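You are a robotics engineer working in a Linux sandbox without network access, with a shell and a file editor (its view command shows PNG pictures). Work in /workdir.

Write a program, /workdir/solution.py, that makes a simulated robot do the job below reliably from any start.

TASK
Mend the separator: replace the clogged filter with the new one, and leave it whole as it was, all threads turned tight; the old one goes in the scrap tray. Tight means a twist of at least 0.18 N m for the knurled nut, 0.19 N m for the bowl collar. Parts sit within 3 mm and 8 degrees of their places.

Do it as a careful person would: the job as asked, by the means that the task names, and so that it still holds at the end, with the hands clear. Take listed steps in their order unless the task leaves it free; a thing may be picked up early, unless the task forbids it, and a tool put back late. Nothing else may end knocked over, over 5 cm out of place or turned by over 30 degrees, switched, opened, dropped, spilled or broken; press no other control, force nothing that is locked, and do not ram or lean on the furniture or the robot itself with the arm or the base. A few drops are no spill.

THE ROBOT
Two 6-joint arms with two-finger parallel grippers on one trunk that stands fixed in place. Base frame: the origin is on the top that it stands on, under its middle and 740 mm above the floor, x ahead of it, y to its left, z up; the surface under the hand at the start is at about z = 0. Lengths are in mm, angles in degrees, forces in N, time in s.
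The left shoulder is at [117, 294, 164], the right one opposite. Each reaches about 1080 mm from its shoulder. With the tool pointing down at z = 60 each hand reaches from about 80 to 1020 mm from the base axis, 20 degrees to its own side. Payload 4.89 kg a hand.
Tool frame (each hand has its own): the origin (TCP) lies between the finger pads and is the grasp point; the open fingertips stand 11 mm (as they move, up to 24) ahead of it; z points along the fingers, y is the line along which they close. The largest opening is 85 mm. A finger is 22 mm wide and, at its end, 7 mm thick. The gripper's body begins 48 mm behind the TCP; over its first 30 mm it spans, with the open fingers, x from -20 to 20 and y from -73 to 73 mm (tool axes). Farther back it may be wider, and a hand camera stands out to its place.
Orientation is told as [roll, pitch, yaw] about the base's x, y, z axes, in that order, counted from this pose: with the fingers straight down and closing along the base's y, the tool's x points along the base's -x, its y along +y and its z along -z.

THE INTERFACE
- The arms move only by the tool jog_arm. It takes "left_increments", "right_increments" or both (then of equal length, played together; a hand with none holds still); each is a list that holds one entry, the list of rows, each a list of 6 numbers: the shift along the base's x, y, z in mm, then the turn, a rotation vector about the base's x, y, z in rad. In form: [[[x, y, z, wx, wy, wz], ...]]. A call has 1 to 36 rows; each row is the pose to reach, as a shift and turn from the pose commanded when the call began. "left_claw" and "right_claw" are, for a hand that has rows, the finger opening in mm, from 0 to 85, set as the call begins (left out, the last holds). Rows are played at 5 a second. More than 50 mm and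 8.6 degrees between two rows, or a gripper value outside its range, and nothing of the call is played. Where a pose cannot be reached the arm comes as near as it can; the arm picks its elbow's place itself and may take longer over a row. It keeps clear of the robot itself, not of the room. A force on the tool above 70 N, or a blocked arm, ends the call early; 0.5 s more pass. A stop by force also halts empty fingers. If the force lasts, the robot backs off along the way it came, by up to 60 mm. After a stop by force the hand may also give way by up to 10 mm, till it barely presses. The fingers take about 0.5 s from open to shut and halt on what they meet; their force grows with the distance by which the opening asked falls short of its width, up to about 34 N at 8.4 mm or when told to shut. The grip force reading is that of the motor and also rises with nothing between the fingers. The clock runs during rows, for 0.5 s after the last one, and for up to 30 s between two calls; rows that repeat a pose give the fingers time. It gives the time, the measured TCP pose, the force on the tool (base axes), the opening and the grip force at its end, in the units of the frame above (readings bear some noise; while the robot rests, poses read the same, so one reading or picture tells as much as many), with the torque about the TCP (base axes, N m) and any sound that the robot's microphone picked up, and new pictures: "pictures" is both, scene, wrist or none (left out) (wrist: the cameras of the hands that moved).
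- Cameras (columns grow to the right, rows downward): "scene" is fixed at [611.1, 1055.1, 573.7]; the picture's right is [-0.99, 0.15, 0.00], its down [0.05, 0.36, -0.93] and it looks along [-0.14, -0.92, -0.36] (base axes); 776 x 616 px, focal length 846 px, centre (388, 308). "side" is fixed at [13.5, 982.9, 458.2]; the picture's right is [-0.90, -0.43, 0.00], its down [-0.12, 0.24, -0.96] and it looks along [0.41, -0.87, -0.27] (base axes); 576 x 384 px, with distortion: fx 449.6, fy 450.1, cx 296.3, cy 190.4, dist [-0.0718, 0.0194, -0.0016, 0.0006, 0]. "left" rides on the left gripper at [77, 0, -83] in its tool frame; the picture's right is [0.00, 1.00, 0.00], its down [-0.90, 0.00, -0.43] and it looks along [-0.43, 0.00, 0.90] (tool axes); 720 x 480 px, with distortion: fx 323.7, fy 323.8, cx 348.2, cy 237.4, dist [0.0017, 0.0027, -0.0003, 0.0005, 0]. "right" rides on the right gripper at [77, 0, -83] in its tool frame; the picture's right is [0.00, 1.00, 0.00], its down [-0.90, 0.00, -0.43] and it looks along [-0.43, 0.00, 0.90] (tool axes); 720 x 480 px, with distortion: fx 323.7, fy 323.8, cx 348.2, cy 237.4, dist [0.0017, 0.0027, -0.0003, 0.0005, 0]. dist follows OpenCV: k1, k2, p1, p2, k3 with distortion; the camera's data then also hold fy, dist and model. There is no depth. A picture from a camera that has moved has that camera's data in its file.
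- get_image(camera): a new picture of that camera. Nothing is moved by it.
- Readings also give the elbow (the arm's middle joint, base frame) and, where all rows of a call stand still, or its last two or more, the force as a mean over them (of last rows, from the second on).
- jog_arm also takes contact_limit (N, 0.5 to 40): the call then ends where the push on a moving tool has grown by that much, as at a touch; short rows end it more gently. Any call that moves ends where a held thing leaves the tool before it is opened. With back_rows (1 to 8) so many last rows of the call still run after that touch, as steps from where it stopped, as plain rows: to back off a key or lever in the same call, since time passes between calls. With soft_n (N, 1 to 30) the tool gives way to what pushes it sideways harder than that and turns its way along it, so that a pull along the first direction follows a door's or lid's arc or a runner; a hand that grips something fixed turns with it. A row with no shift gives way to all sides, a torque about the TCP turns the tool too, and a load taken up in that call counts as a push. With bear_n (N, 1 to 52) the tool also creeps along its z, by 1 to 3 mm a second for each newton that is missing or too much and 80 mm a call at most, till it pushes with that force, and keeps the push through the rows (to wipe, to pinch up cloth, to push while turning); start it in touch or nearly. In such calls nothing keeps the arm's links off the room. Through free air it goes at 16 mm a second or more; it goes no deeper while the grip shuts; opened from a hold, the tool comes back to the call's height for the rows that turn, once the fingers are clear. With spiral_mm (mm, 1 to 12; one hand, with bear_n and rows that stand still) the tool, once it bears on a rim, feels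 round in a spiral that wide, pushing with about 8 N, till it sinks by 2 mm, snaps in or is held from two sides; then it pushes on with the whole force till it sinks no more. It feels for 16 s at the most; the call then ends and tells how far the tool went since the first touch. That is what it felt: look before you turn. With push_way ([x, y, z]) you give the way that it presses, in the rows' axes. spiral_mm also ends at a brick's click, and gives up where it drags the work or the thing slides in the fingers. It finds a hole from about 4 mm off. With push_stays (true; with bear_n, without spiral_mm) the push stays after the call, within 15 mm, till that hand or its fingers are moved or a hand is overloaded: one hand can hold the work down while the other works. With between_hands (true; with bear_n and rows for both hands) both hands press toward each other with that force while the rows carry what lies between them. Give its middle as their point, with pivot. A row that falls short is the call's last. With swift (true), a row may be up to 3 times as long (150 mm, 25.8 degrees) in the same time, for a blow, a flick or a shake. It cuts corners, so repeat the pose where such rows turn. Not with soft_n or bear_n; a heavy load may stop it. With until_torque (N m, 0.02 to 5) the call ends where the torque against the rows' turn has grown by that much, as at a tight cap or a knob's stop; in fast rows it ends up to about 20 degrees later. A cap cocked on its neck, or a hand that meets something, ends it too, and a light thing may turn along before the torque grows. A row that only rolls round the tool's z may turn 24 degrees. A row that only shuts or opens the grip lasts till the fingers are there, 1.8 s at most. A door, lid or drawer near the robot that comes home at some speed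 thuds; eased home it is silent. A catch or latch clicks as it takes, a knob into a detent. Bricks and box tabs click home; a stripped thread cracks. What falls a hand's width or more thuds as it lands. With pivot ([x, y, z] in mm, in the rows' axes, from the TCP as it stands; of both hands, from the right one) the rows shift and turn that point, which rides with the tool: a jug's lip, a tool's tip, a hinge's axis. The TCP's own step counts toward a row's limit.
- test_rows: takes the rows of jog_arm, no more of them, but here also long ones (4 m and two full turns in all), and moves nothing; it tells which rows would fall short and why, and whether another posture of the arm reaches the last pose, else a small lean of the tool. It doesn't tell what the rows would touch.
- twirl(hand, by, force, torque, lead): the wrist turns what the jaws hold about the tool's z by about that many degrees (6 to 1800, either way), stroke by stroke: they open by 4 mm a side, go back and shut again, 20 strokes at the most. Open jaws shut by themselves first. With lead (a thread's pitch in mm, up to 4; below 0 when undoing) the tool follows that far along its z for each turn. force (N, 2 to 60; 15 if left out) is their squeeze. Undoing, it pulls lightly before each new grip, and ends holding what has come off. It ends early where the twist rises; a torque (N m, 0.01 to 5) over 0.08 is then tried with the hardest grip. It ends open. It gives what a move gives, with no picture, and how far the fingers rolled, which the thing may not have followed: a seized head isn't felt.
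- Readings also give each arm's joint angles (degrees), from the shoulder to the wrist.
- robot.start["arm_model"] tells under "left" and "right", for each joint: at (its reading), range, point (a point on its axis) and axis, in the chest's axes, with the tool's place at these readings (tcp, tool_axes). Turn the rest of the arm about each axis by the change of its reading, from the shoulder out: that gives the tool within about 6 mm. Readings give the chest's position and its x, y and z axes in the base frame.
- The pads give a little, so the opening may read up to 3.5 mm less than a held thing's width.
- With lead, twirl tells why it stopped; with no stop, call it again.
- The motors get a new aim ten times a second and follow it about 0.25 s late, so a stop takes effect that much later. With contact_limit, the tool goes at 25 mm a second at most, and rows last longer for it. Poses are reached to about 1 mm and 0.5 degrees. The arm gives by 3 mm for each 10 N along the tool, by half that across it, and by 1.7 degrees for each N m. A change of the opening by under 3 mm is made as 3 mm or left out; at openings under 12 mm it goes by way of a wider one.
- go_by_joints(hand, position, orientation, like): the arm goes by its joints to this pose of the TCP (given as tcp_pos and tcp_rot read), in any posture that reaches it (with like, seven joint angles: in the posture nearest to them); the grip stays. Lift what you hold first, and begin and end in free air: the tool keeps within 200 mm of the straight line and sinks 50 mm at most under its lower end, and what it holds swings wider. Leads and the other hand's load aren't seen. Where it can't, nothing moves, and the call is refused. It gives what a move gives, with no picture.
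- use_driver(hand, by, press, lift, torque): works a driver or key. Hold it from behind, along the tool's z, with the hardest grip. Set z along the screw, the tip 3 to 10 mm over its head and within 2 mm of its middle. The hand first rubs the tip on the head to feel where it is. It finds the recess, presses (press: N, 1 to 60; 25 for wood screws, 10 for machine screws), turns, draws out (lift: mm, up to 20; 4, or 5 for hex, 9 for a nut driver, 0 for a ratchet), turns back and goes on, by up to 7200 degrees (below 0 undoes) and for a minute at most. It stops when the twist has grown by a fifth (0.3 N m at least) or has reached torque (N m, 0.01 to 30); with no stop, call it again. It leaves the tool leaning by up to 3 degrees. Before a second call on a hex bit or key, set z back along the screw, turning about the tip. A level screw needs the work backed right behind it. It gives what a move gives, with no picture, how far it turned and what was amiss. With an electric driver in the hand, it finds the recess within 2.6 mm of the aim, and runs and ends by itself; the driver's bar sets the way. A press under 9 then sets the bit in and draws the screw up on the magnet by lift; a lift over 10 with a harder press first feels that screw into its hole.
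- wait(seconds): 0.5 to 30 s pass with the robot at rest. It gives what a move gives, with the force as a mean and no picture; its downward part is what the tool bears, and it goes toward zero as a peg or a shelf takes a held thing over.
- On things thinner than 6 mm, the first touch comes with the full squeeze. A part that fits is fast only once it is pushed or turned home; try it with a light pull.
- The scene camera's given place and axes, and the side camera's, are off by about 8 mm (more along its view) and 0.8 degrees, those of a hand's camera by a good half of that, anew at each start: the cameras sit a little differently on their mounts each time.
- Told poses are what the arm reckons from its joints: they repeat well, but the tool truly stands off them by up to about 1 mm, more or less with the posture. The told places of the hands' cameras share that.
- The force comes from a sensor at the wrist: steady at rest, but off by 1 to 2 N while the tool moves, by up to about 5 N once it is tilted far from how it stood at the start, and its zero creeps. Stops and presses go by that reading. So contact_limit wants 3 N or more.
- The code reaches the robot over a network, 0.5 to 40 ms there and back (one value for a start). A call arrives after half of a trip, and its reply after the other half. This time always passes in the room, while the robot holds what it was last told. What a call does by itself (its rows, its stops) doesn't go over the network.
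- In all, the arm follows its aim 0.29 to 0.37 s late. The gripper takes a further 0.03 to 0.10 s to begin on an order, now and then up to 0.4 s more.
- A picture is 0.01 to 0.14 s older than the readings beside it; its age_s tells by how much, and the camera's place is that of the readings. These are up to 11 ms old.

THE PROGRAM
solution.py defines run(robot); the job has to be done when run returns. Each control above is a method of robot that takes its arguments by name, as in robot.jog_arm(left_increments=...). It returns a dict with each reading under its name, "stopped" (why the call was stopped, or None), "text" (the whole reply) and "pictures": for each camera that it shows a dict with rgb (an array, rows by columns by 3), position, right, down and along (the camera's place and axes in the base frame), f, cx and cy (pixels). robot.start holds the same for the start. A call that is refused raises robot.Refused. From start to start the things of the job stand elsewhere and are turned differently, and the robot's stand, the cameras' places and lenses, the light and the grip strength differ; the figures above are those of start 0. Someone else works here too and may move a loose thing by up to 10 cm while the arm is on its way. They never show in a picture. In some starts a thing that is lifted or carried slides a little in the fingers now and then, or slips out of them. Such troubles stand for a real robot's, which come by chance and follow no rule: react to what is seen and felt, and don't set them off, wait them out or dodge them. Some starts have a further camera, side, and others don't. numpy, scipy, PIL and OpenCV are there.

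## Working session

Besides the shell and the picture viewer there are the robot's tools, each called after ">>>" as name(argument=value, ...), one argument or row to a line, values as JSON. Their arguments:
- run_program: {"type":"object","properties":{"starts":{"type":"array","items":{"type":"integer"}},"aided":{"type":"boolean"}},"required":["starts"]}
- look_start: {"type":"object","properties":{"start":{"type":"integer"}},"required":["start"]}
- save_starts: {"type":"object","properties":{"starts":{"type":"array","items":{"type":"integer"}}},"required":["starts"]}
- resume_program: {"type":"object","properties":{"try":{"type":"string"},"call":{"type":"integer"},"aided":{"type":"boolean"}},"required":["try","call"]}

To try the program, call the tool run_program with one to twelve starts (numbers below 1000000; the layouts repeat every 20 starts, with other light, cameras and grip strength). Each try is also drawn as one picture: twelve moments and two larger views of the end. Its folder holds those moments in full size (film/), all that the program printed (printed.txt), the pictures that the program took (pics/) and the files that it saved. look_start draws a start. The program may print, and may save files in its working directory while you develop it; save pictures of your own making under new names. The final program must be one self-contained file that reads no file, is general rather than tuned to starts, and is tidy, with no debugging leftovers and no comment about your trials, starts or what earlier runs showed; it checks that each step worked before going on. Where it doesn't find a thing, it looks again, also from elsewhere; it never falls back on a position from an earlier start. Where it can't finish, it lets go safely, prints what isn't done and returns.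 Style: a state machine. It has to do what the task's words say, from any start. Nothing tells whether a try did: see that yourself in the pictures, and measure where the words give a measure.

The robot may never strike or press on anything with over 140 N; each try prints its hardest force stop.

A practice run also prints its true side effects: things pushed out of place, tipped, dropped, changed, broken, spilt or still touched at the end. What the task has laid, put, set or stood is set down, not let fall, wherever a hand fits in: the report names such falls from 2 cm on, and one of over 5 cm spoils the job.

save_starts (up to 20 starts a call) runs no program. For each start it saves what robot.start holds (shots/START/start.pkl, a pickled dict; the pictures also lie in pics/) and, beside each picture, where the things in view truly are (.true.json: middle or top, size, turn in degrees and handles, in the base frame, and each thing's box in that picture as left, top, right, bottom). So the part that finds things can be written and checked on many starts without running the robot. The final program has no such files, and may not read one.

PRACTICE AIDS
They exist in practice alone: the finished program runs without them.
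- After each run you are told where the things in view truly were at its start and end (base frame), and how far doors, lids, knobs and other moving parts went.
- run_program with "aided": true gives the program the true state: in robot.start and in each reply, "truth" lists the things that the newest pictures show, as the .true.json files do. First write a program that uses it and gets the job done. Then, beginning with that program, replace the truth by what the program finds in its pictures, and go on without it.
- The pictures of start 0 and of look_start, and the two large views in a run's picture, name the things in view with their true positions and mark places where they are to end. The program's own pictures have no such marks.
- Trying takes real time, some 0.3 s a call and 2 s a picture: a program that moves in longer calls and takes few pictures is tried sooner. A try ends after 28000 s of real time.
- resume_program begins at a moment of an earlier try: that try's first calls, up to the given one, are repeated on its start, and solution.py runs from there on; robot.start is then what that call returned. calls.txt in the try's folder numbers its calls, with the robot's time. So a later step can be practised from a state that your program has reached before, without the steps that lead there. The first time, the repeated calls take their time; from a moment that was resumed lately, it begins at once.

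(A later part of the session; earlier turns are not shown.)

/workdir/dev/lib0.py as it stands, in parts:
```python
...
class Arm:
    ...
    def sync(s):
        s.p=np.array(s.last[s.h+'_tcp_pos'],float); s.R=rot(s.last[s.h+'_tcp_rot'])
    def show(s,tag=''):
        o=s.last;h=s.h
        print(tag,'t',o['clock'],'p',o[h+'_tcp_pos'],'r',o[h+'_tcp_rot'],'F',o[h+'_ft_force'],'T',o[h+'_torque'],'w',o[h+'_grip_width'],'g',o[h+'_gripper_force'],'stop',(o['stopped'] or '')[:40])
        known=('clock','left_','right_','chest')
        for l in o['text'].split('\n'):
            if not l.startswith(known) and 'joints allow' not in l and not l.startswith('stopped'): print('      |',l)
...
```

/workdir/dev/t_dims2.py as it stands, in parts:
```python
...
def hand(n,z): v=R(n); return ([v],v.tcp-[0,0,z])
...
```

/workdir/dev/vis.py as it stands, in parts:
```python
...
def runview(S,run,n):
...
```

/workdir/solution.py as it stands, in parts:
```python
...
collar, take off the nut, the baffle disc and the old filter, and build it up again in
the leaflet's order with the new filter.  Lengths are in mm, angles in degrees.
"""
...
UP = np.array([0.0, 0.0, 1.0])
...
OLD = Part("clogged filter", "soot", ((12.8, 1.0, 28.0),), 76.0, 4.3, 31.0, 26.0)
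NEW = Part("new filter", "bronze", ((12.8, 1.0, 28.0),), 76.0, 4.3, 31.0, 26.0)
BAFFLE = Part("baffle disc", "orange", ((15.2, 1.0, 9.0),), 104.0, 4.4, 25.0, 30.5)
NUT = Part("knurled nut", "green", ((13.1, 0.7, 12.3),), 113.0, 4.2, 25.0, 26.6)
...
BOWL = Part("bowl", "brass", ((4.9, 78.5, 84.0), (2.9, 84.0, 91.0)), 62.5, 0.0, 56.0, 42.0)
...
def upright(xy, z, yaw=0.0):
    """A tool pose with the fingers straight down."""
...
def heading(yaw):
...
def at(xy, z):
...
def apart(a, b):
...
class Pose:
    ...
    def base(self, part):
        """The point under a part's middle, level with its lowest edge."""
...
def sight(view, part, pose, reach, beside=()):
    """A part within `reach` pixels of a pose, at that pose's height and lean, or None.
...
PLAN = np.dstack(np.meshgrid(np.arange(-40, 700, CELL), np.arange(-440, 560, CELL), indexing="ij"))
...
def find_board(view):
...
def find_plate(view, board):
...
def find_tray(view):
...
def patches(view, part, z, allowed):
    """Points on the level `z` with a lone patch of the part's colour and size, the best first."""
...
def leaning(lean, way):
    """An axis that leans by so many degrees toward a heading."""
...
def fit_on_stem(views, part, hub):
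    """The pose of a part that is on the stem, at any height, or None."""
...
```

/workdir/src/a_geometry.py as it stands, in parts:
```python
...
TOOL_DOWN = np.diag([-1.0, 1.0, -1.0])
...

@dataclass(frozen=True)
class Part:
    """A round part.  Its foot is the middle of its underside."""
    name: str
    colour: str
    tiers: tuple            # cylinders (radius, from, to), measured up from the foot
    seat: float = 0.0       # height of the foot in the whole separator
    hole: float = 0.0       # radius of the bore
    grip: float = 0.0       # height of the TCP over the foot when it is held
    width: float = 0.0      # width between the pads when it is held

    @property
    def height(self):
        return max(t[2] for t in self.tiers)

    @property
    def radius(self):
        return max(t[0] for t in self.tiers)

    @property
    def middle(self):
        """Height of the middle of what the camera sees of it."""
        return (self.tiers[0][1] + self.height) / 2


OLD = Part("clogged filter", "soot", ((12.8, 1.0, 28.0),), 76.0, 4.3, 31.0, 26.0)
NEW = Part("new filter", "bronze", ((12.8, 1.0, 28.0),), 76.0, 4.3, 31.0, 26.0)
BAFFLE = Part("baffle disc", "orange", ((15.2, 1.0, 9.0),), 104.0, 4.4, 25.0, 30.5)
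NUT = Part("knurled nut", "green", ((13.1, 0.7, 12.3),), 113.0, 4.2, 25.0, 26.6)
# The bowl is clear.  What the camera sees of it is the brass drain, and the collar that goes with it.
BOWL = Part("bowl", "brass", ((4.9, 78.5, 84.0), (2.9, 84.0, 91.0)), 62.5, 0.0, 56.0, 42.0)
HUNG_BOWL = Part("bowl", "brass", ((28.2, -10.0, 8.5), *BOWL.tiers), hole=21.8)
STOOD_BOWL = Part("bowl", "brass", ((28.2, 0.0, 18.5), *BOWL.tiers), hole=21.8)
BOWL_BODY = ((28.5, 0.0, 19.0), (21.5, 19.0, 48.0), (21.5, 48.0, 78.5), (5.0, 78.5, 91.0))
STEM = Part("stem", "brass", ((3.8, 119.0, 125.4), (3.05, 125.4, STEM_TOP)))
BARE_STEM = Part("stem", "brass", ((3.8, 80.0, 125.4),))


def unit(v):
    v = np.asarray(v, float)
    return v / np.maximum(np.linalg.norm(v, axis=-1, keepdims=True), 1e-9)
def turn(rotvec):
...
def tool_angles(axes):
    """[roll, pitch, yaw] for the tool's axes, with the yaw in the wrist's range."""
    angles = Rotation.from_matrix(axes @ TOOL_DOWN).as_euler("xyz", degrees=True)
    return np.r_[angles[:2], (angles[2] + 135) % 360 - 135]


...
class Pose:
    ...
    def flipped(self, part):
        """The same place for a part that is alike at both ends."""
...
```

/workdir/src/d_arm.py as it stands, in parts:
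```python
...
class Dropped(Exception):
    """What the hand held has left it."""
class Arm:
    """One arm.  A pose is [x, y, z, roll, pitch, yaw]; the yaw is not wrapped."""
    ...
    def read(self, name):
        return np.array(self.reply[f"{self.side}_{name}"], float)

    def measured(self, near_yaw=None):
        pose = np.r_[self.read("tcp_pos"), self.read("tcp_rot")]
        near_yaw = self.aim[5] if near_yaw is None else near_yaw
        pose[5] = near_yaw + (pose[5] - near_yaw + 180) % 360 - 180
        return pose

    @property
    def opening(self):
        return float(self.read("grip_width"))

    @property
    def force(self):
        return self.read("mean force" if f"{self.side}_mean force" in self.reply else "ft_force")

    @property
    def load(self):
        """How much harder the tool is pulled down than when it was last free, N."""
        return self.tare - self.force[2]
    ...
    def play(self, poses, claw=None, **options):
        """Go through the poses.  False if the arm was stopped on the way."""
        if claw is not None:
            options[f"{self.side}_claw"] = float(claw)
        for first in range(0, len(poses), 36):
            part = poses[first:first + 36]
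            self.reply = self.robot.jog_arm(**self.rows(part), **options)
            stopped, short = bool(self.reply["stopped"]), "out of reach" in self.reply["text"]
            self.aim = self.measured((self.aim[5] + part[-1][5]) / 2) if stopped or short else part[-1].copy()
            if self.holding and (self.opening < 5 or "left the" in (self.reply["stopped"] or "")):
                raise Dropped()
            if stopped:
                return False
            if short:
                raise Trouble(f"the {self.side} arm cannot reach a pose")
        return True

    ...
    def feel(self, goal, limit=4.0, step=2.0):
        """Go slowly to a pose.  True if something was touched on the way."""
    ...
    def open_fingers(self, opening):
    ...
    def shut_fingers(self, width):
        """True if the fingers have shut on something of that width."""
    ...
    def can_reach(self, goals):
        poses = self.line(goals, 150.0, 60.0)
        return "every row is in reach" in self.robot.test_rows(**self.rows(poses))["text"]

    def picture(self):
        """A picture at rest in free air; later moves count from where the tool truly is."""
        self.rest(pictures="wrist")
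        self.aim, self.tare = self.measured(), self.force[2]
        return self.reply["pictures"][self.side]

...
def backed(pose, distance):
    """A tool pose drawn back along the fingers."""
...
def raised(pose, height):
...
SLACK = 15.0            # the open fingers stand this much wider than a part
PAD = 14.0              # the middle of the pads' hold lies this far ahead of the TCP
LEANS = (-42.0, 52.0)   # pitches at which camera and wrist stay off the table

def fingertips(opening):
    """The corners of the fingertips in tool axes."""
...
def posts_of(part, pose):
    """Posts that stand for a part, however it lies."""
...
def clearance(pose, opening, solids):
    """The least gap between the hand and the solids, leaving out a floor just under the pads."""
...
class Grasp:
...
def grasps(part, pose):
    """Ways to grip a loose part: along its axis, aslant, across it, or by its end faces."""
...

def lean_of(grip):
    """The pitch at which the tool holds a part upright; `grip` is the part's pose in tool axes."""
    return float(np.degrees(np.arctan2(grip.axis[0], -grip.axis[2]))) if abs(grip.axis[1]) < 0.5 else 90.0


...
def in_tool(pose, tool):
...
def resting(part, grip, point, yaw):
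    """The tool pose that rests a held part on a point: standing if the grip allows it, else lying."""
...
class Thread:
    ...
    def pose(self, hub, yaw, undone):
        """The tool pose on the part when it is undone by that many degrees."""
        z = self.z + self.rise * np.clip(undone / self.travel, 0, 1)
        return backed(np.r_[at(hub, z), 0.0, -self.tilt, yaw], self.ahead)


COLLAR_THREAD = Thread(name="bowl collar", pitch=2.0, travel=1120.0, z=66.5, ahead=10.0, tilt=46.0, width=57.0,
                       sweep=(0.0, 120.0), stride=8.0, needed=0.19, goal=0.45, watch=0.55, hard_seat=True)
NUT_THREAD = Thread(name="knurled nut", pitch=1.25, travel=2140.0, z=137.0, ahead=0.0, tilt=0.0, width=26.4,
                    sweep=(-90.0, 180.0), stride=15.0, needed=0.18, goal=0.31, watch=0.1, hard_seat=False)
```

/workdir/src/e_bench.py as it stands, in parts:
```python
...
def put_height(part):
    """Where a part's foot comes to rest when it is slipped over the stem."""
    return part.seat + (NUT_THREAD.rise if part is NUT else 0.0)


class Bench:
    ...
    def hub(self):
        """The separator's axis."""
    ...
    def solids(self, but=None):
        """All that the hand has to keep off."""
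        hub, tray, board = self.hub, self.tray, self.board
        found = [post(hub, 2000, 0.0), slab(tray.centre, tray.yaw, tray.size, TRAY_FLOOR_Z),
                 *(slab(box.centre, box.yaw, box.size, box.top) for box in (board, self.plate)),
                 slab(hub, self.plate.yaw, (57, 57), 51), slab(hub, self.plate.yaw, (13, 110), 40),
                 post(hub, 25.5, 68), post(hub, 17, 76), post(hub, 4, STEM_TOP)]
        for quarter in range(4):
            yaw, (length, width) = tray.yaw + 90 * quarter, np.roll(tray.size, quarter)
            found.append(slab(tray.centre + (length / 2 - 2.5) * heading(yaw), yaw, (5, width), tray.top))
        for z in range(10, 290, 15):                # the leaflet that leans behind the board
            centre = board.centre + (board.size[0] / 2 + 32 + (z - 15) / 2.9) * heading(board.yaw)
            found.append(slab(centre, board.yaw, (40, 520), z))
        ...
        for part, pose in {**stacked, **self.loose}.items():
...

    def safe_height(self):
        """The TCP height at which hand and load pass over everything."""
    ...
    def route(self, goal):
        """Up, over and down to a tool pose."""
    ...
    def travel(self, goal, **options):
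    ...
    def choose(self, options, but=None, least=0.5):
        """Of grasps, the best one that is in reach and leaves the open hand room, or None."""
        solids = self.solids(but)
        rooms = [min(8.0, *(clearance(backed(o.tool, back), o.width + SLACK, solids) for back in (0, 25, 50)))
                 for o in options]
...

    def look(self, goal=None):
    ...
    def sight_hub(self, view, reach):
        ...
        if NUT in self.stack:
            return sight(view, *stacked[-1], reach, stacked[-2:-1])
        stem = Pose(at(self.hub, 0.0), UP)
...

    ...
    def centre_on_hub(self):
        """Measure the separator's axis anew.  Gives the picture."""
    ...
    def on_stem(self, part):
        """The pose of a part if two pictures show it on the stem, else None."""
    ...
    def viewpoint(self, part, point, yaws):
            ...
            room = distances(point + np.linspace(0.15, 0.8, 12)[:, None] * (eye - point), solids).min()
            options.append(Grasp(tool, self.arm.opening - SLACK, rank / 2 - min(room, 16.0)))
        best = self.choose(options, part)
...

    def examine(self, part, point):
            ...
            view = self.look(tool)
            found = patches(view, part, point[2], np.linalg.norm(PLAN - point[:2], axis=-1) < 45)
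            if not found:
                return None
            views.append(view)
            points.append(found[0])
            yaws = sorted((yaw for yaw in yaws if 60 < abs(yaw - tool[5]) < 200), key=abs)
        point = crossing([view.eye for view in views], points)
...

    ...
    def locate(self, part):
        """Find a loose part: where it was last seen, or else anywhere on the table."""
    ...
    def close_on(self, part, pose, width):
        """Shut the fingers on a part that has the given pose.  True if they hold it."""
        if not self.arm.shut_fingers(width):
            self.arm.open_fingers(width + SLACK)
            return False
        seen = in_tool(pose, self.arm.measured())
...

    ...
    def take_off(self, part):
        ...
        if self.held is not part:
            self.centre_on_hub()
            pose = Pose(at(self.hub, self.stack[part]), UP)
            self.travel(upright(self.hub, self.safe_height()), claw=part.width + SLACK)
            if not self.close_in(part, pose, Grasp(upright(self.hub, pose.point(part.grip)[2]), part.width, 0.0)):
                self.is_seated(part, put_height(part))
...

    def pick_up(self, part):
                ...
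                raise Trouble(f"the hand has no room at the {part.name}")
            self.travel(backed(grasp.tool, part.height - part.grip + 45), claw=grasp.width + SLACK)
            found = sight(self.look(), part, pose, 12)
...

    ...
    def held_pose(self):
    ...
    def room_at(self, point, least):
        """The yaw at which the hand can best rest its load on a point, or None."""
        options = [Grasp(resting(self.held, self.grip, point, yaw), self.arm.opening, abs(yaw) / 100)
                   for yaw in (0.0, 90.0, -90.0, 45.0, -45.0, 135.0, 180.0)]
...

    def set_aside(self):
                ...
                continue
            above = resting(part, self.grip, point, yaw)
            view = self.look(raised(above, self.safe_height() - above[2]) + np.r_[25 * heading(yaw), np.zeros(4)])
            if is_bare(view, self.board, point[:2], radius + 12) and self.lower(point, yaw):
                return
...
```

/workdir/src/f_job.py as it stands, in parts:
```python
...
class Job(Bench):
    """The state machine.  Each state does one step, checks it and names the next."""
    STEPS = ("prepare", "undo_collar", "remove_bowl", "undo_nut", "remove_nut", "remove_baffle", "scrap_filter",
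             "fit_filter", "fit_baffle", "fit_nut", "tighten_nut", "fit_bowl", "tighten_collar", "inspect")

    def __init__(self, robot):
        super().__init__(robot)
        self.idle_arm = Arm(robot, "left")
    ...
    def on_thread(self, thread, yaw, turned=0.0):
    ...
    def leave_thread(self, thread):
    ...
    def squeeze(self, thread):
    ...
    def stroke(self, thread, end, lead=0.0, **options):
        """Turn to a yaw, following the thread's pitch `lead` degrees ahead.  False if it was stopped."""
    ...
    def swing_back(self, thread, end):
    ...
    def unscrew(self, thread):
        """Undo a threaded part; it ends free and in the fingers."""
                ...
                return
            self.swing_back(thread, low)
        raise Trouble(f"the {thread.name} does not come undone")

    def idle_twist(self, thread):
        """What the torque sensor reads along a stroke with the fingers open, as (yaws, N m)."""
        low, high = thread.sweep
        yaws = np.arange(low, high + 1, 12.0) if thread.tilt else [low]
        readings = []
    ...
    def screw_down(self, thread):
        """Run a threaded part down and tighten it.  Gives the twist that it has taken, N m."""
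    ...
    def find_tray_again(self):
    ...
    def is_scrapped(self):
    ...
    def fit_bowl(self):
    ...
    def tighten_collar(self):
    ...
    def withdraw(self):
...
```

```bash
        peak, strained, calm = 0.0, 0.0, np.inf
        while self.undone[thread] > -thread.travel:
            self.swing_back(thread, high)
            self.squeeze(thread)
            twist = 0.0
            while self.arm.aim[5] > low + 1 and twist < thread.goal:
                yaw = self.arm.aim[5]
                brisk = self.undone[thread] - 110 if thread.hard_seat else np.inf
                if calm > 40 and brisk > 10:
                    if not self.stroke(thread, max(low, yaw - brisk), -120.0, until_torque=thread.watch):
                        calm = 0.0
                    continue
                if thread.hard_seat:
                    step = 2.0 if twist > thread.goal / 2 else 4.0 if self.undone[thread] < 25 else 8.0
                else:
                    step = 4.0
                step = min(step, yaw - low)
                self.undone[thread] -= step
                loaded = self.arm.twist_at(self.on_thread(thread, yaw - step), self.hub)
                twist = loaded - np.interp(yaw - step, *idle)
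                calm = calm + step if twist < thread.goal / 4 else 0.0
                strained, peak = (strained + step, max(peak, twist)) if calm < 20 else (0.0, 0.0)
                if not thread.hard_seat and strained > 70 and peak > thread.needed * (1.35 if strained < 200 else 1.1):
                    return peak                     # the pads slip on it
            if twist >= thread.goal:
                self.arm.open_fingers(thread.width + 12)
                twist = loaded - self.arm.twist_at(self.arm.aim, self.hub)
                if twist > (thread.needed + thread.goal) / 2:
                    return twist
        raise Trouble(f"the {thread.name} does not get tight")

    # The steps.

    def prepare(self):
        """Park the left hand, find everything and calibrate the camera."""
        self.idle_arm.move(raised(self.idle_arm.aim, max(0.0, 400 - self.idle_arm.aim[2])), upright((380, 780), 400))
        view = self.survey()
        if not self.calibrate():
            raise Trouble("the camera cannot be calibrated on the separator")
        view.remount(self.mount)
        self.board, self.tray = find_board(view) or self.board, find_tray(view) or self.tray
        for point in self.spots(view, NEW)[:1]:
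            self.loose[NEW] = Pose(at(point, BOARD_Z), UP)
        return "undo_collar"

    def undo_collar(self):
        self.unscrew(COLLAR_THREAD)
        self.leave_thread(COLLAR_THREAD)
        return "remove_bowl"

    def remove_bowl(self):
        if not self.fetch(BOWL):
            return "undo_collar"
        self.set_aside()
        return "undo_nut"

    def undo_nut(self):
        self.unscrew(NUT_THREAD)
        self.stack[NUT] = put_height(NUT)
        self.close_on(NUT, Pose(at(self.hub, put_height(NUT)), UP), NUT.width)
        return "remove_nut"

    def remove_nut(self):
        if not self.fetch(NUT):
            return "undo_nut"
        self.set_aside()
        return "remove_baffle"

    def remove_baffle(self):
        if not self.fetch(BAFFLE):
            raise Trouble("the baffle disc is stuck")
        self.set_aside()
        return "scrap_filter"

    def find_tray_again(self):
        tray = find_tray(self.look(upright(self.tray.centre + [50, 0], max(200.0, self.safe_height()))))
        if tray:
            self.tray = tray
        else:
            self.survey()

    def is_scrapped(self):
        return OLD in self.loose and self.tray.depth(self.loose[OLD].base(OLD)) > 12

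    def scrap_filter(self):
        if not self.fetch(OLD):
            raise Trouble("the clogged filter is stuck")
        self.find_tray_again()
        point = at(self.tray.centre, TRAY_FLOOR_Z)
        yaw = self.room_at(point, 0.5)
        if yaw is None or not self.lower(point, yaw):
            raise Trouble("the clogged filter cannot be set in the tray")
        if not self.is_scrapped():
            return "scrap_filter"
        return "inspect" if BOWL in self.stack else "fit_filter"

    def fit_part(self, part):
        """Put a part on the stem.  True if it is then seen in its place."""
        if part not in self.stack:
            self.fetch(part)
            if abs(lean_of(self.grip)) > 8:
                self.set_aside()
                return False
            self.put_on()
        return self.is_seated(part, put_height(part))

    def fit_filter(self):
        return "fit_baffle" if self.fit_part(NEW) else "fit_filter"

    def fit_baffle(self):
        return "fit_nut" if self.fit_part(BAFFLE) else "fit_baffle"

    def fit_nut(self):
        self.undone[NUT_THREAD] = NUT_THREAD.travel
        return "tighten_nut" if self.fit_part(NUT) else "fit_nut"

    def tighten_nut(self):
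        twist = self.screw_down(NUT_THREAD)
        self.leave_thread(NUT_THREAD)
        if self.is_seated(NUT, NUT.seat):
            print(f"The knurled nut is tight at {twist:.2f} N m.")
            return "fit_bowl"
        self.stack[NUT] = self.loose.pop(NUT).foot[2] if NUT in self.loose else NUT.seat
        self.unscrew(NUT_THREAD)
        self.leave_thread(NUT_THREAD)
        return "fit_nut"

    def fit_bowl(self):
        self.undone[COLLAR_THREAD] = COLLAR_THREAD.travel
        return "tighten_collar" if self.fit_part(BOWL) else "fit_bowl"

    def tighten_collar(self):
        twist = self.screw_down(COLLAR_THREAD)
        self.leave_thread(COLLAR_THREAD)
        if self.undone[COLLAR_THREAD] < COLLAR_THREAD.travel / 4:
            print(f"The bowl collar is tight at {twist:.2f} N m.")
            return "inspect"
        self.unscrew(COLLAR_THREAD)
        self.leave_thread(COLLAR_THREAD)
        return "fit_bowl"

    def inspect(self):
        """See that the bowl is down and the old filter still in the tray, and clear the hand."""
        pose = self.on_stem(BOWL)
        if pose is None or abs(pose.foot[2] - BOWL.seat) > 3:
            raise Trouble("the bowl is not seen on its seat")
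        self.find_tray_again()
        self.locate(OLD)
        if not self.is_scrapped():
            return "scrap_filter"
        self.travel(upright(self.hub, 320))
        print("The separator is mended and the clogged filter is in the scrap tray.")
        return "done"

    # Mishaps.

    def find_dropped(self):
        """A part has slipped from the fingers: see whether it has come down on the stem."""
        part = self.lost = self.held
        self.held = self.grip = None
        self.stack.pop(part, None)
        self.arm.open_fingers(part.width + SLACK)
        self.rise()
        self.arm.robot.wait(seconds=2.0)
        self.is_seated(part, put_height(part))
        return self.step

    def back_off(self):
        """Free the hand, so that the step can begin again."""
        if self.held and self.held not in self.stack:
            self.set_aside()
        self.withdraw()
        return self.step

    def withdraw(self):
        self.let_go()
        self.arm.move(backed(self.arm.aim, 70), step=20.0)

    def give_up(self):
        """Rest what the hand holds on whatever is below it, and clear the hand."""
        self.arm.holding = False
        try:
            if self.held:
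                self.arm.feel(raised(self.arm.aim, -self.held_pose().base(self.held)[2] - 5), 4.0, 3.0)
            self.withdraw()
        except (Trouble, self.arm.robot.Refused) as trouble:
            print(f"The hand cannot be cleared: {trouble}")
        print("Not done:", ", ".join(self.STEPS[self.STEPS.index(self.step):]).replace("_", " "))
        return "done"

    def run(self):
        state, visits = self.step, Counter()
        while state != "done":
            visits[state] += 1
            if visits[state] > 8:
                state = "back_off" if self.held and not visits["give_up"] else "give_up"
                visits["give_up"] += 1
            elif state in self.STEPS:
                self.step = state
            try:
                state = getattr(self, state)()
            except Dropped:
                state = "find_dropped"
            except (Trouble, self.arm.robot.Refused) as trouble:
                print(f"In {state}: {trouble}")
                visits[self.step] += 2
                state = "back_off"


def run(robot):
    Job(robot).run()
E
sed -i 's/^from dataclasses import dataclass/from collections import Counter\nfrom dataclasses import dataclass/' src/a_geometry.py && ./mk.sh
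```

```text
1516 /workdir/solution.py
```

```bash
cd /workdir && python3 - <<'E'
p='src/e_bench.py'; s=open(p).read()
def rep(a,b,n=1):
    global s
    assert s.count(a)>=1,a
    s=s.replace(a,b)
rep('''            return sight(view, *stacked[-1], reach, stacked[-2:-1])''','''            return sight(view, *stacked[-1], reach, stacked[-2:-1] if BOWL in self.stack else [])''')
rep('''            above = resting(part, self.grip, point, yaw)
            view = self.look(raised(above, self.safe_height() - above[2]) + np.r_[25 * heading(yaw), np.zeros(4)])
''','''            view = self.look(upright(point[:2] + 45 * heading(yaw), self.safe_height(), yaw))
''')
rep('''            found = patches(view, part, point[2], np.linalg.norm(PLAN - point[:2], axis=-1) < 45)
            if not found:
                return None
            views.append(view)
            points.append(found[0])
''','''            found = patches(view, part, point[2], np.linalg.norm(PLAN - point[:2], axis=-1) < 55)
            if not found:
                return None
            point = found[0]
            views.append(view)
            points.append(point)
''')
open(p,'w').write(s)

p='src/d_arm.py'; s=open(p).read()
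rep('''    @property
    def rise(self):
        return self.pitch * self.travel / 360
''','''    def rise(self, undone):
        return self.pitch * float(np.clip(undone, 0, self.travel)) / 360
''')
rep('''        z = self.z + self.rise * np.clip(undone / self.travel, 0, 1)
        return backed(np.r_[at(hub, z), 0.0''','''        return backed(np.r_[at(hub, self.z + self.rise(undone)), 0.0''')
open(p,'w').write(s)
p='src/e_bench.py'; s=open(p).read()
rep('NUT_THREAD.rise if part','NUT_THREAD.rise(NUT_THREAD.travel) if part')
open(p,'w').write(s)

p='src/f_job.py'; s=open(p).read()
rep('''        self.centre_on_hub()
        pose = self.on_thread(thread, yaw)
''','''        if thread is NUT_THREAD:
            self.stack[NUT] = NUT.seat + thread.rise(self.undone[thread])
        self.centre_on_hub()
        pose = self.on_thread(thread, yaw)
''')
rep('''            self.squeeze(thread)
            self.stroke(thread, high)
            if self.undone[thread] >= thread.travel and self.comes_free():
                self.undone[thread] = thread.travel
                return
            self.swing_back(thread, low)
''','''            self.swing_back(thread, low)
            self.squeeze(thread)
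            self.stroke(thread, high)
            if self.undone[thread] >= thread.travel and self.comes_free():
                self.undone[thread] = thread.travel
                return
''')
a=s.index('    def tighten_nut(self):'); b=s.index('    def fit_bowl(self):')
s=s[:a]+'''    def tighten(self, thread, part):
        """Screw a thread home and see that `part` is then on its seat; if not, undo it again."""
        twist = self.screw_down(thread)
        self.leave_thread(thread)
        pose = self.on_stem(part)
        if pose and abs(pose.foot[2] - part.seat) < 2.5 and self.undone[thread] < thread.travel / 4:
            self.stack[part] = part.seat
            print(f"The {thread.name} is tight at {twist:.2f} N m.")
            return True
        self.unscrew(thread)
        self.leave_thread(thread)
        return False

    def tighten_nut(self):
        return "fit_bowl" if self.tighten(NUT_THREAD, NUT) else "fit_nut"

'''+s[b:]
a=s.index('    def tighten_collar(self):'); b=s.index('    # Mishaps.')
s=s[:a]+'''    def tighten_collar(self):
        return "inspect" if self.tighten(COLLAR_THREAD, BOWL) else "fit_bowl"

    def inspect(self):
        """See that the old filter is still in the tray, and clear the hand."""
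        self.find_tray_again()
        self.locate(OLD)
        if not self.is_scrapped():
            return "scrap_filter"
        self.travel(upright(self.hub, 320))
        print("The separator is mended and the clogged filter is in the scrap tray.")
        return "done"

'''+s[b:]
a=s.index('    def give_up(self):')
s=s[:a]+'''    def rest_load(self):
        """Lower what the hand holds on to whatever is below it, and let go."""
        if self.held:
            self.arm.feel(raised(self.arm.aim, -self.held_pose().base(self.held)[2] - 5), 4.0, 3.0)
        self.withdraw()

    def give_up(self):
        for way_out in (self.back_off, self.rest_load):
            try:
                way_out()
                break
            except (Trouble, Dropped, self.arm.robot.Refused) as trouble:
                print(f"While letting go: {trouble}")
                self.arm.holding = False
        print("Not done:", ", ".join(self.STEPS[self.STEPS.index(self.step):]).replace("_", " "))
        return "done"

    def run(self):
        state, visits = self.step, Counter()
        while state != "done":
            visits[state] += 1
            self.step = state if state in self.STEPS else self.step
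            try:
                state = getattr(self, state if visits[state] <= self.PATIENCE else "give_up")()
            except Dropped as slip:
                print(f"In {state}: {slip}")
                state = "find_dropped"
            except (Trouble, self.arm.robot.Refused) as trouble:
                print(f"In {state}: {trouble}")
                state = "back_off"


def run(robot):
    Job(robot).run()
'''
rep('''"tighten_collar", "inspect")

''','''"tighten_collar", "inspect")
    PATIENCE = 7            # times that a state may be entered

''')
open(p,'w').write(s)
p='src/d_arm.py'; s=open(p).read()
rep('raise Dropped()','raise Dropped("the part has slipped from the fingers")')
open(p,'w').write(s)
E
cat > dev/debug.py <<'E'


# ---- practice logging
import functools, time as _time, zlib
np.set_printoptions(precision=1, suppress=True, linewidth=200)
_N = [0, 0]; _LOG = open('log.txt', 'w'); _TRUTH = {}
def _log(*a):
    print(f'{_N[0]}/{_N[1]}', *a, file=_LOG, flush=True)
def _fmt(v):
    if isinstance(v, Pose): return f"P({v.foot} t{v.tilt:.1f} ax{np.round(v.axis[:2]*57.3,1)} s{v.support:.2f})"
    if isinstance(v, (Part, Thread)): return v.name
    if isinstance(v, Grasp): return f"G({v.tool} c{v.cost:.0f})"
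    if isinstance(v, View): return 'view'
    if isinstance(v, (tuple, list)): return '(' + ' '.join(map(_fmt, v)) + ')'
    if isinstance(v, float): return f"{v:.2f}"
    return str(v)
class _Spy:
    def __init__(s, r): s._r = r; s.start = r.start; s.Refused = r.Refused; s.seen = {}
    def __getattr__(s, n):
        def f(**k):
            o = getattr(s._r, n)(**k); _N[0] += 1
            if n == 'test_rows': return o
            _N[1] += 'right' in (o.get('pictures') or {})
            h = 'left' if 'left_increments' in k else 'right'
            heard = [l for l in o['text'].split('\n') if 'heard' in l]
            st = o.get('stopped') or ''
            if st or heard: _log('   !', o.get('clock'), 'touch' if 'force on the tool changed' in st else st.replace('(right hand): ', '')[:90], *heard, o.get(h + '_tcp_pos'), o.get(h + '_ft_force'), o.get(h + '_grip_width'))
            if o.get('pictures') and o.get('truth'):
                for t in o['truth']:
                    if 'centre' not in t: continue
                    _TRUTH[t['name']] = t
                    now = (t['centre'], t['tilt']); old = s.seen.get(t['name'])
                    if old is None or np.abs(np.subtract(now[0], old[0])).max() > 1.5 or abs(now[1] - old[1]) > 1.5:
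                        if old is not None or t['name'] in ('new filter', 'separator head', 'scrap tray'): _log('   T', t['name'], now, 'yaw', t['yaw'], 'tcp', o.get(h + '_tcp_pos'))
                        s.seen[t['name']] = now
            return o
        return f
def _wrap(cls, name, after=None):
    g = getattr(cls, name)
    @functools.wraps(g)
    def f(self, *a, **k):
        if name in _STATES: _log('==', name, self.arm.reply['clock'])
        try: r = g(self, *a, **k)
        except Trouble as e:
            if name in _STATES: _log('   TROUBLE', e)
            raise
        if name not in _STATES: _log('  ', name, _fmt(a), '->', _fmt(r), after(self) if after else '')
        return r
    setattr(cls, name, f)
_STATES = Job.STEPS + ('find_dropped', 'back_off', 'give_up')
_TW = []
_twist_at = Arm.twist_at
def _tw_at(self, pose, hub):
    r = _twist_at(self, pose, hub); _TW.append(f"{pose[5]:.0f}:{r:.2f}"); return r
Arm.twist_at = _tw_at
_load = Arm.load.fget
def _ld(self):
    r = _load(self); _LD.append(round(float(r), 1)); return r
_LD = []; Arm.load = property(_ld)
def _pop(l, n=14):
    r = f"n{len(l)} " + ' '.join(map(str, l[-n:])); l.clear(); return r
exec(open('/workdir/dev/hooks.py').read()) if False else None
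#HOOKS
for _n in _STATES: _wrap(Job, _n)
for _n, _a in dict(calibrate=lambda s: f"{s.hub} mount {s.mount.round(5).tolist()} gains {s.gains.round(3).tolist()}", centre_on_hub=lambda s: s.hub, examine=None,
                   close_in=lambda s: f"w{s.arm.opening} {_fmt(s.grip)}", check_grip=lambda s: s.grip.foot, lower=None, sink=lambda s: f"{s.held_pose().foot[2]:.1f}", take_off=lambda s: _pop(_LD),
                   comes_free=lambda s: _pop(_LD), idle_twist=lambda s: _pop(_TW, 0)[:4], screw_down=lambda s: _fmt(list(s.undone.values())) + _pop(_TW), on_stem=None).items():
    _wrap(Job, _n, _a)
_bare = is_bare
def is_bare(view, board, xy, radius):
    r = _bare(view, board, xy, radius)
    if not r: _log('   not bare', xy)
    return r
_run = run
def run(robot):
    _run(_Spy(robot))
E
sed -i '/^exec(open/d' dev/debug.py
cat > dev/drops.py <<'E'
_CHANCE = {'remove_bowl': .6, 'remove_nut': .7, 'remove_baffle': .7, 'scrap_filter': .6, 'fit_filter': .9, 'fit_baffle': .2, 'fit_nut': .2, 'fit_bowl': .2}
Job.PATIENCE = 9
def _maybe_drop(self):
    if not hasattr(self, '_rng'):
        self._rng = np.random.default_rng(zlib.crc32(self.arm.robot.start['pictures']['right']['rgb'].tobytes())); self._did = set()
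    rng = self._rng
    if self.step in self._did or not self.held or self.held in self.stack: return
    self._did.add(self.step)
    if rng.random() > _CHANCE.get(self.step, 0): return
    way = heading(rng.uniform(0, 360)); far = rng.uniform(0, 150 if self.held is BOWL else 105)
    xy = self.hub + far * way; xy[0] = min(xy[0], self.hub[0] + 105)
    pose = np.r_[xy, self.safe_height() + 2, rng.normal(0, 3, 2), 0.0]
    self.travel(pose)
    go = np.r_[way * rng.choice([-1, 1]), np.zeros(4)]
    _log('   DROP', self.held.name, xy - self.hub)
    self.arm.holding = False
    self.arm.play([pose + go * k for k in (30, 45, 45)], claw=self.held.width + 15)
    raise Dropped('let go on purpose')
def _hook(name):
    g = getattr(Job, name)
    def f(self, *a, **k):
        _maybe_drop(self); return g(self, *a, **k)
    setattr(Job, name, f)
for _n in ('set_aside', 'put_on', 'find_tray_again'): _hook(_n)
_NEXT = {'remove_bowl': ('undo_nut', BOWL, 'separator bowl'), 'remove_nut': ('remove_baffle', NUT, 'knurled nut'), 'remove_baffle': ('scrap_filter', BAFFLE, 'baffle disc'), 'scrap_filter': ('fit_filter', OLD, 'clogged filter'),
         'fit_filter': (None, NEW, 'new filter'), 'fit_baffle': (None, BAFFLE, 'baffle disc'), 'fit_nut': (None, NUT, 'knurled nut'), 'fit_bowl': (None, BOWL, 'separator bowl')}
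_back_off = Job.back_off
def _bo(self):
    r = _back_off(self); n = self.__dict__.setdefault('_fails', Counter()); n[self.step] += 1
    if n[self.step] < 2 or self.step not in _NEXT: return r
    nxt, part, name = _NEXT[self.step]; c = np.array(_TRUTH[name]['centre'])
    _log('   SKIP', name, _TRUTH[name]['centre'], _TRUTH[name]['tilt'], _TRUTH[name]['yaw'])
    for yaw in (90, -90, 0):
        p = upright(c, max(self.safe_height(), c[2] + 130), yaw)
        if self.arm.can_reach(self.route(p)) and clearance(p, 85, self.solids()) > 5: self.look(p)
    self.lost = None; self.loose[part] = Pose(at(c, c[2] - part.height / 2), UP)
    return nxt if nxt and (part is not BOWL or apart(c, self.hub) > 45) else 'done'
Job.back_off = _bo
E
cat > mk.sh <<'E'
#!/bin/sh
# mk.sh [d [hookfile]]
cat /workdir/src/*.py > /workdir/solution.py
if [ -n "$1" ]; then
  if [ -n "$2" ]; then sed "/^#HOOKS/r $2" /workdir/dev/debug.py >> /workdir/solution.py; else cat /workdir/dev/debug.py >> /workdir/solution.py; fi
fi
python3 -m py_compile /workdir/solution.py && wc -l /workdir/solution.py
E
./mk.sh d dev/drops.py; python3 -m pyflakes solution.py 2>/dev/null | head
cat > dev/t7.py <<'E'
# offline check of the new pieces
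from vis import *
import time
S=load(); np.set_printoptions(precision=1,suppress=True,linewidth=170)
class R:
    start=pickle.load(open('/workdir/shots/0/start.pkl','rb'))
    class Refused(Exception): pass
    def test_rows(s,**k): return {'text':'every row is in reach'}
J=S.Job(R()); v=runview(S,'016_start12',0)
J.board=S.find_board(v); J.plate=S.find_plate(v,J.board); J.tray=S.find_tray(v); print(J.board,J.plate,J.tray)
J.stack={S.NEW:76,S.BAFFLE:104}; h=J.hub
for part,pose in [(S.NUT,S.Pose(S.at(h+[49,0],22),S.UP)),(S.NUT,S.Pose(S.at(h+[-42,5],22),S.UP)),(S.NUT,S.Pose(S.at(h+[21,42],22),S.UP)),(S.NUT,S.Pose(S.at(h+[0,67],22),S.UP)),(S.NUT,S.Pose(S.at(h+[-70,0],8),S.UP)),
   (S.NUT,S.Pose(S.at(h+[100,0],8),S.UP)),(S.OLD,S.Pose(S.at(h+[-100,0],21),S.leaning(90,30))),(S.OLD,S.Pose(S.at(h+[-42,-14],35),S.leaning(90,90))),(S.OLD,S.Pose(S.at(h+[147,-14],16),S.leaning(90,90))),
   (S.BOWL,S.Pose(S.at(h+[0,130],36),S.leaning(97,90))),(S.BOWL,S.Pose(S.at(h+[0,160],8),S.UP)),(S.BOWL,S.Pose(S.at(h+[0,105],8),S.UP)),(S.OLD,S.Pose(S.at(J.tray.centre+[30,25],12),S.UP))]:
    t=time.time(); gs=list(S.grasps(part,pose)); J.held=None; g=J.choose(gs,part)
    out=''
    if g:
        seen=S.in_tool(pose,g.tool); J.arm.shut_fingers=lambda w:True; J.arm.measured=lambda:g.tool; J.close_on(part,pose,g.width)
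        r=S.resting(part,J.grip,np.array([0,0,8.]),0); out=f'{g.tool-np.r_[h,0,0,0,0]} cost {g.cost:.0f} room {S.clearance(g.tool,g.width+15,J.solids(part)):.1f} lean {S.lean_of(J.grip):.0f} rest {r} {J.room_at(S.at(h+[0,170],8),7.0)}'
    print(part.name,pose.foot[:2]-h,round(pose.tilt),len(gs),out,round(time.time()-t,1))
# on-stem fits from single logged views, and the bowl's free fit
for r,n,part in [('016_start1',32,S.NEW),('016_start1',40,S.BAFFLE),('016_start1',46,S.NUT),('016_start1',47,S.NUT),('016_start8',24,S.OLD),('016_start8',24,S.BAFFLE),('016_start1',53,S.BOWL),('016_start1',32,S.BAFFLE),('016_start1',40,S.NUT),('016_start1',31,S.OLD),('016_start1',47,S.BOWL)]:
    v=runview(S,r,n); hub={'016_start8':(389.7,95.4)}.get(r,(339.2,95.2) if n<47 else (343,95.8)); t=time.time(); p=S.fit_on_stem([v],part,np.array(hub)); print(r,n,part.name,p,round(time.time()-t,1))
vs=[runview(S,'016_start1',n) for n in (48,49)]; t=time.time(); print(S.fit_bowl(vs,np.array([336.7,257.8,93.])),time.time()-t)
E
cd dev && python3 t7.py
```

```text
1626 /workdir/solution.pyTraceback (most recent call last):
  File "/workdir/dev/t7.py", line 10, in <module>
    J.board=S.find_board(v); J.plate=S.find_plate(v,J.board); J.tray=S.find_tray(v); print(J.board,J.plate,J.tray)
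                                     ~~~~~~~~~~~~^^^^^^^^^^^
  File "sol", line 479, in find_plate
AttributeError: 'NoneType' object has no attribute 'depth'
```

```bash
cd /workdir/dev && sed -i "s/'016_start12',0/'016_start12',1/" t7.py && python3 t7.py
```

```text
Box(centre=array([390.,  -4.]), yaw=np.float64(0.0), size=(280.0, 580.0), top=8.0) Box(centre=array([390.,  -6.]), yaw=np.float64(0.0), size=(110.0, 150.0), top=22.0) Box(centre=array([ 448., -212.]), yaw=np.float64(0.0), size=(100.0, 90.0), top=30.0)
knurled nut [49.  0.] 0 168 [ 49.   0.  47.   0.   0. 180.] cost 1 room 5.0 lean 0 rest [ 0.  0. 33.  0.  0.  0.] 0.0 0.1
knurled nut [-42.   5.] 0 168 [-42.   5.  47.   0.   0.   0.] cost 0 room 2.5 lean 0 rest [ 0.  0. 33.  0.  0.  0.] 0.0 0.1
knurled nut [21. 42.] 0 168  0.1
knurled nut [ 0. 67.] 0 168 [  0.  67.  47.   0.   0. -75.] cost 0 room 11.5 lean 0 rest [ 0.  0. 33.  0.  0.  0.] 0.0 0.1
knurled nut [-70.   0.] 0 168 [-70.   0.  33.   0.   0.   0.] cost 0 room 1.4 lean 0 rest [ 0.  0. 33.  0.  0.  0.] 0.0 0.1
knurled nut [100.   0.] 0 168 [100.   0.  33.   0.   0.  30.] cost 0 room 9.8 lean 0 rest [ 0.  0. 33.  0.  0.  0.] 0.0 0.1
clogged filter [-100.    0.] 90 28 [-99.8   0.1  32.6  -0.   50.  210. ] cost 11 room 14.2 lean -40 rest [-11.6   0.   35.7   0.  -40.    0. ] 0.0 0.0
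clogged filter [-42. -14.] 90 28 [-42.  -0.  49.   0.   0.   0.] cost 30 room 2.5 lean 90 rest [-0.  0. 35.  0.  0.  0.] 0.0 0.0
clogged filter [147. -14.] 90 28  0.0
bowl [  0. 130.] 97 5 [  0.  176.9  44.4   0.   -7.  -90. ] cost 23 room 38.2 lean 90 rest [-0.  0. 43.  0. -0.  0.] 0.0 0.0
bowl [  0. 160.] 0 168 [  0. 160.  64.   0.   0.   0.] cost 0 room 58.0 lean 0 rest [ 0.  0. 64.  0.  0.  0.] 0.0 0.1
bowl [  0. 105.] 0 168 [  0. 105.  64.   0.   0.   0.] cost 0 room 26.6 lean 0 rest [ 0.  0. 64.  0.  0.  0.] 0.0 0.1
clogged filter [  88. -181.] 0 168 [  88. -181.   43.    0.    0.    0.] cost 0 room 0.5 lean 0 rest [ 0.  0. 39.  0.  0.  0.] 0.0 0.1
016_start1 32 new filter Pose(foot=array([338.7,  95.5,  76.1]), axis=array([0., 0., 1.]), support=0.8781256079673767) 0.0
016_start1 40 baffle disc Pose(foot=array([338.1,  95.6, 105.4]), axis=array([0., 0., 1.]), support=0.8641642928123474) 0.0
016_start1 46 knurled nut Pose(foot=array([338.6,  95.2, 121. ]), axis=array([0., 0., 1.]), support=0.9770321846008301) 0.0
016_start1 47 knurled nut Pose(foot=array([342.5,  95.8, 113.8]), axis=array([0., 0., 1.]), support=0.9408267140388489) 0.0
016_start8 24 clogged filter Pose(foot=array([389.7,  96. ,  74.7]), axis=array([0., 0., 1.]), support=0.8179208040237427) 0.1
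016_start8 24 baffle disc None 0.0
016_start1 53 bowl Pose(foot=array([343. ,  96. ,  61.9]), axis=array([0., 0., 1.]), support=0.9444444179534912) 0.0
016_start1 32 baffle disc None 0.0
016_start1 40 knurled nut None 0.0
016_start1 31 clogged filter None 0.1
016_start1 47 bowl None 0.1
Pose(foot=array([336.4, 257.7,   8. ]), axis=array([0., 0., 1.]), support=0.8041948080062866) 2.3890299797058105/workdir/dev/t7.py:15: UserWarning: Gimbal lock detected. Setting third angle to zero since it is not possible to uniquely determine all angles.
  t=time.time(); gs=list(S.grasps(part,pose)); J.held=None; g=J.choose(gs,part)
```

```bash
cd /workdir && python3 - <<'E'
def rep(a,b):
    global s
    assert s.count(a)>=1,a
    s=s.replace(a,b)
p='src/a_geometry.py'; s=open(p).read()
rep('''    angles = Rotation.from_matrix(axes @ TOOL_DOWN).as_euler("xyz", degrees=True)
    return np.r_[angles[:2], (angles[2] + 135) % 360 - 135]
''','''    m = axes @ TOOL_DOWN
    roll, pitch, yaw = np.degrees(np.arctan2([m[2, 1], -m[2, 0], m[1, 0]], [m[2, 2], np.hypot(*m[2, 1:]), m[0, 0]]))
    return np.array([roll, pitch, (yaw + 135) % 360 - 135])
''')
open(p,'w').write(s)
p='src/d_arm.py'; s=open(p).read()
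rep('LEANS = (-42.0, 52.0)   # pitches at which camera and wrist stay off the table','PITCHES = (-48.0, 58.0)  # between these the wrist stays off the table')
a=s.index('@dataclass\nclass Grasp'); b=s.index('def lean_of(')
s=s[:a]+'''@dataclass
class Reach:
    """A tool pose to choose from."""
    tool: np.ndarray
    opening: float
    cost: float             # worth so many mm of room
    width: float = 0.0      # of what it grips


def holds(part, pose):
    """Ways for the pads to meet a loose part, as (point, closing direction, finger direction, width, cost):
    along its axis, aslant, across it, or by its end faces."""
    lies = pose.tilt > 50 and part is not BOWL
    level = unit(np.cross(UP, pose.axis)) if pose.tilt > 1 else np.array([0.0, 1.0, 0.0])
    for end in [pose, pose.flipped(part)] if lies else [pose]:
        middle = end.point(part.height / 2)
        for spin, lean in product(range(0, 360, 15), (0, 15, -15, 30, -30, -40, 50, 56, 90)):
            closing = turn(np.radians(spin) * end.axis) @ level
            along = turn(np.radians(lean) * closing) @ -end.axis
            yield middle if lean == 90 else end.point(part.grip - PAD), closing, along, part.width, abs(lean) / 4
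        for swing, aside in product((0, 20, -20), (0, 6, -6)) if lies else ():
            along = turn(np.radians(swing) * end.axis) @ np.cross(end.axis, unit(np.cross(end.axis, UP)))
            yield middle + aside * level, end.axis, along, part.height, 30 + abs(swing) / 10 + abs(aside) / 3


def grasps(part, pose):
    """The tool poses for these holds, with the fingertips clear of the floor; for tight places also
    with a narrower opening or a higher grip."""
    floor, top = pose.base(part)[2], max(solid[-1] for solid in posts_of(part, pose))
    for point, closing, along, width, cost in holds(part, pose):
        axes = np.array([np.cross(closing, along), closing, along]).T
        roll, pitch, yaw = tool_angles(axes)
        if abs(roll) < 35 and PITCHES[0] < pitch < PITCHES[1]:
            x, y, z = point - PAD * along
            z = max(z, floor + 1.5 - (fingertips(width) @ axes[2]).min())
            for slack, higher in product((SLACK, 7.0), (0.0, 5.0 if top - floor > 20 else 2.0)):
                extra = abs(roll) / 8 + abs(yaw) / 200 + (SLACK - slack) * 0.8 + 6 * (higher > 0)
                yield Reach(np.array([x, y, z + higher, roll, pitch, yaw]), width + slack, cost + extra, width)


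'''+s[b:]
open(p,'w').write(s)
p='src/a_geometry.py'; s=open(p).read()
rep('from dataclasses import dataclass\n','from dataclasses import dataclass\nfrom itertools import product\n')
open(p,'w').write(s)
p='src/e_bench.py'; s=open(p).read()
rep('o.width + SLACK, solids','o.opening, solids')
rep('"""Of grasps, the best one','"""Of tool poses, the best one')
rep('Grasp(tool, self.arm.opening - SLACK, rank','Reach(tool, self.arm.opening, rank')
rep('Grasp(upright(self.hub, pose.point(part.grip)[2]), part.width, 0.0)):','grasp):')
rep('''            self.travel(upright(self.hub, self.safe_height()), claw=part.width + SLACK)
''','''            grasp = Reach(upright(self.hub, pose.point(part.grip)[2]), part.width + SLACK, 0.0, part.width)
            self.travel(upright(self.hub, self.safe_height()), claw=grasp.opening)
''')
rep('claw=grasp.width + SLACK)','claw=grasp.opening)')
rep('Grasp(resting(self.held, self.grip, point, yaw), self.arm.opening, abs','Reach(resting(self.held, self.grip, point, yaw), self.arm.opening + SLACK, abs')
rep('board.size[0] / 2 + 32 + (z - 15) / 2.9','board.size[0] / 2 + 34 + (z - 15) / 2.8')
rep('for z in range(10, 290, 15):','for z in range(15, 290, 15):')
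rep('''        if not self.arm.shut_fingers(width):
            self.arm.open_fingers(width + SLACK)
''','''        opening = self.arm.opening
        if not self.arm.shut_fingers(width):
            self.arm.open_fingers(opening)
''')
open(p,'w').write(s)
E
sed -i 's/Grasp/Reach/' dev/debug.py; sed -i 's/g.width+15/g.opening/' dev/t7.py; grep -n Grasp src/*.py; cd dev; python3 t7.py | head -14 | cut -c1-150; cd ..; ./mk.sh d dev/drops.py
```

```text
Box(centre=array([390.,  -4.]), yaw=np.float64(0.0), size=(280.0, 580.0), top=8.0) Box(centre=array([390.,  -6.]), yaw=np.float64(0.0), size=(110.0, 1
knurled nut [49.  0.] 0 768 [ 49.   0.  47.   0.  -0. 180.] cost 1 room 5.0 lean 0 rest [ 0.  0. 33.  0.  0.  0.] 0.0 0.3
knurled nut [-42.   5.] 0 768 [-42.   5.  47.   0.  -0.   0.] cost 0 room 2.5 lean 0 rest [ 0.  0. 33.  0.  0.  0.] 0.0 0.3
knurled nut [21. 42.] 0 768  0.3
knurled nut [ 0. 67.] 0 768 [  0.  67.  47.   0.  -0. -75.] cost 0 room 11.5 lean 0 rest [ 0.  0. 33.  0.  0.  0.] 0.0 0.3
knurled nut [-70.   0.] 0 768 [-70.   0.  33.   0.  -0.   0.] cost 0 room 1.4 lean 0 rest [ 0.  0. 33.  0.  0.  0.] 0.0 0.3
knurled nut [100.   0.] 0 768 [100.   0.  33.   0.  -0.  30.] cost 0 room 9.8 lean 0 rest [ 0.  0. 33.  0.  0.  0.] 0.0 0.3
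clogged filter [-100.    0.] 90 216 [-99.8   0.1  32.6  -0.   50.  210. ] cost 11 room 14.2 lean -40 rest [-11.6   0.   35.7   0.  -40.    0. ] 0.0 0.
clogged filter [-42. -14.] 90 216 [-48.  -0.  49.   0.  -0.   0.] cost 32 room 7.0 lean 90 rest [-6.  0. 35.  0.  0.  0.] 0.0 0.1
clogged filter [147. -14.] 90 216  0.1
bowl [  0. 130.] 97 56 [  0.  183.4  38.5   0.   57.   90. ] cost 10 room 26.1 lean -40 rest [ -9.    0.   60.7   0.  -40.    0. ] 0.0 0.0
bowl [  0. 160.] 0 768 [  0. 160.  64.   0.  -0.   0.] cost 0 room 58.0 lean 0 rest [ 0.  0. 64.  0.  0.  0.] 0.0 0.3
bowl [  0. 105.] 0 768 [  0. 105.  64.   0.  -0.   0.] cost 0 room 26.6 lean 0 rest [ 0.  0. 64.  0.  0.  0.] 0.0 0.3
clogged filter [  88. -181.] 0 768 [  88. -181.   43.    0.   -0.    0.] cost 0 room 0.5 lean 0 rest [ 0.  0. 39.  0.  0.  0.] 0.0 0.3
1639 /workdir/solution.py
```

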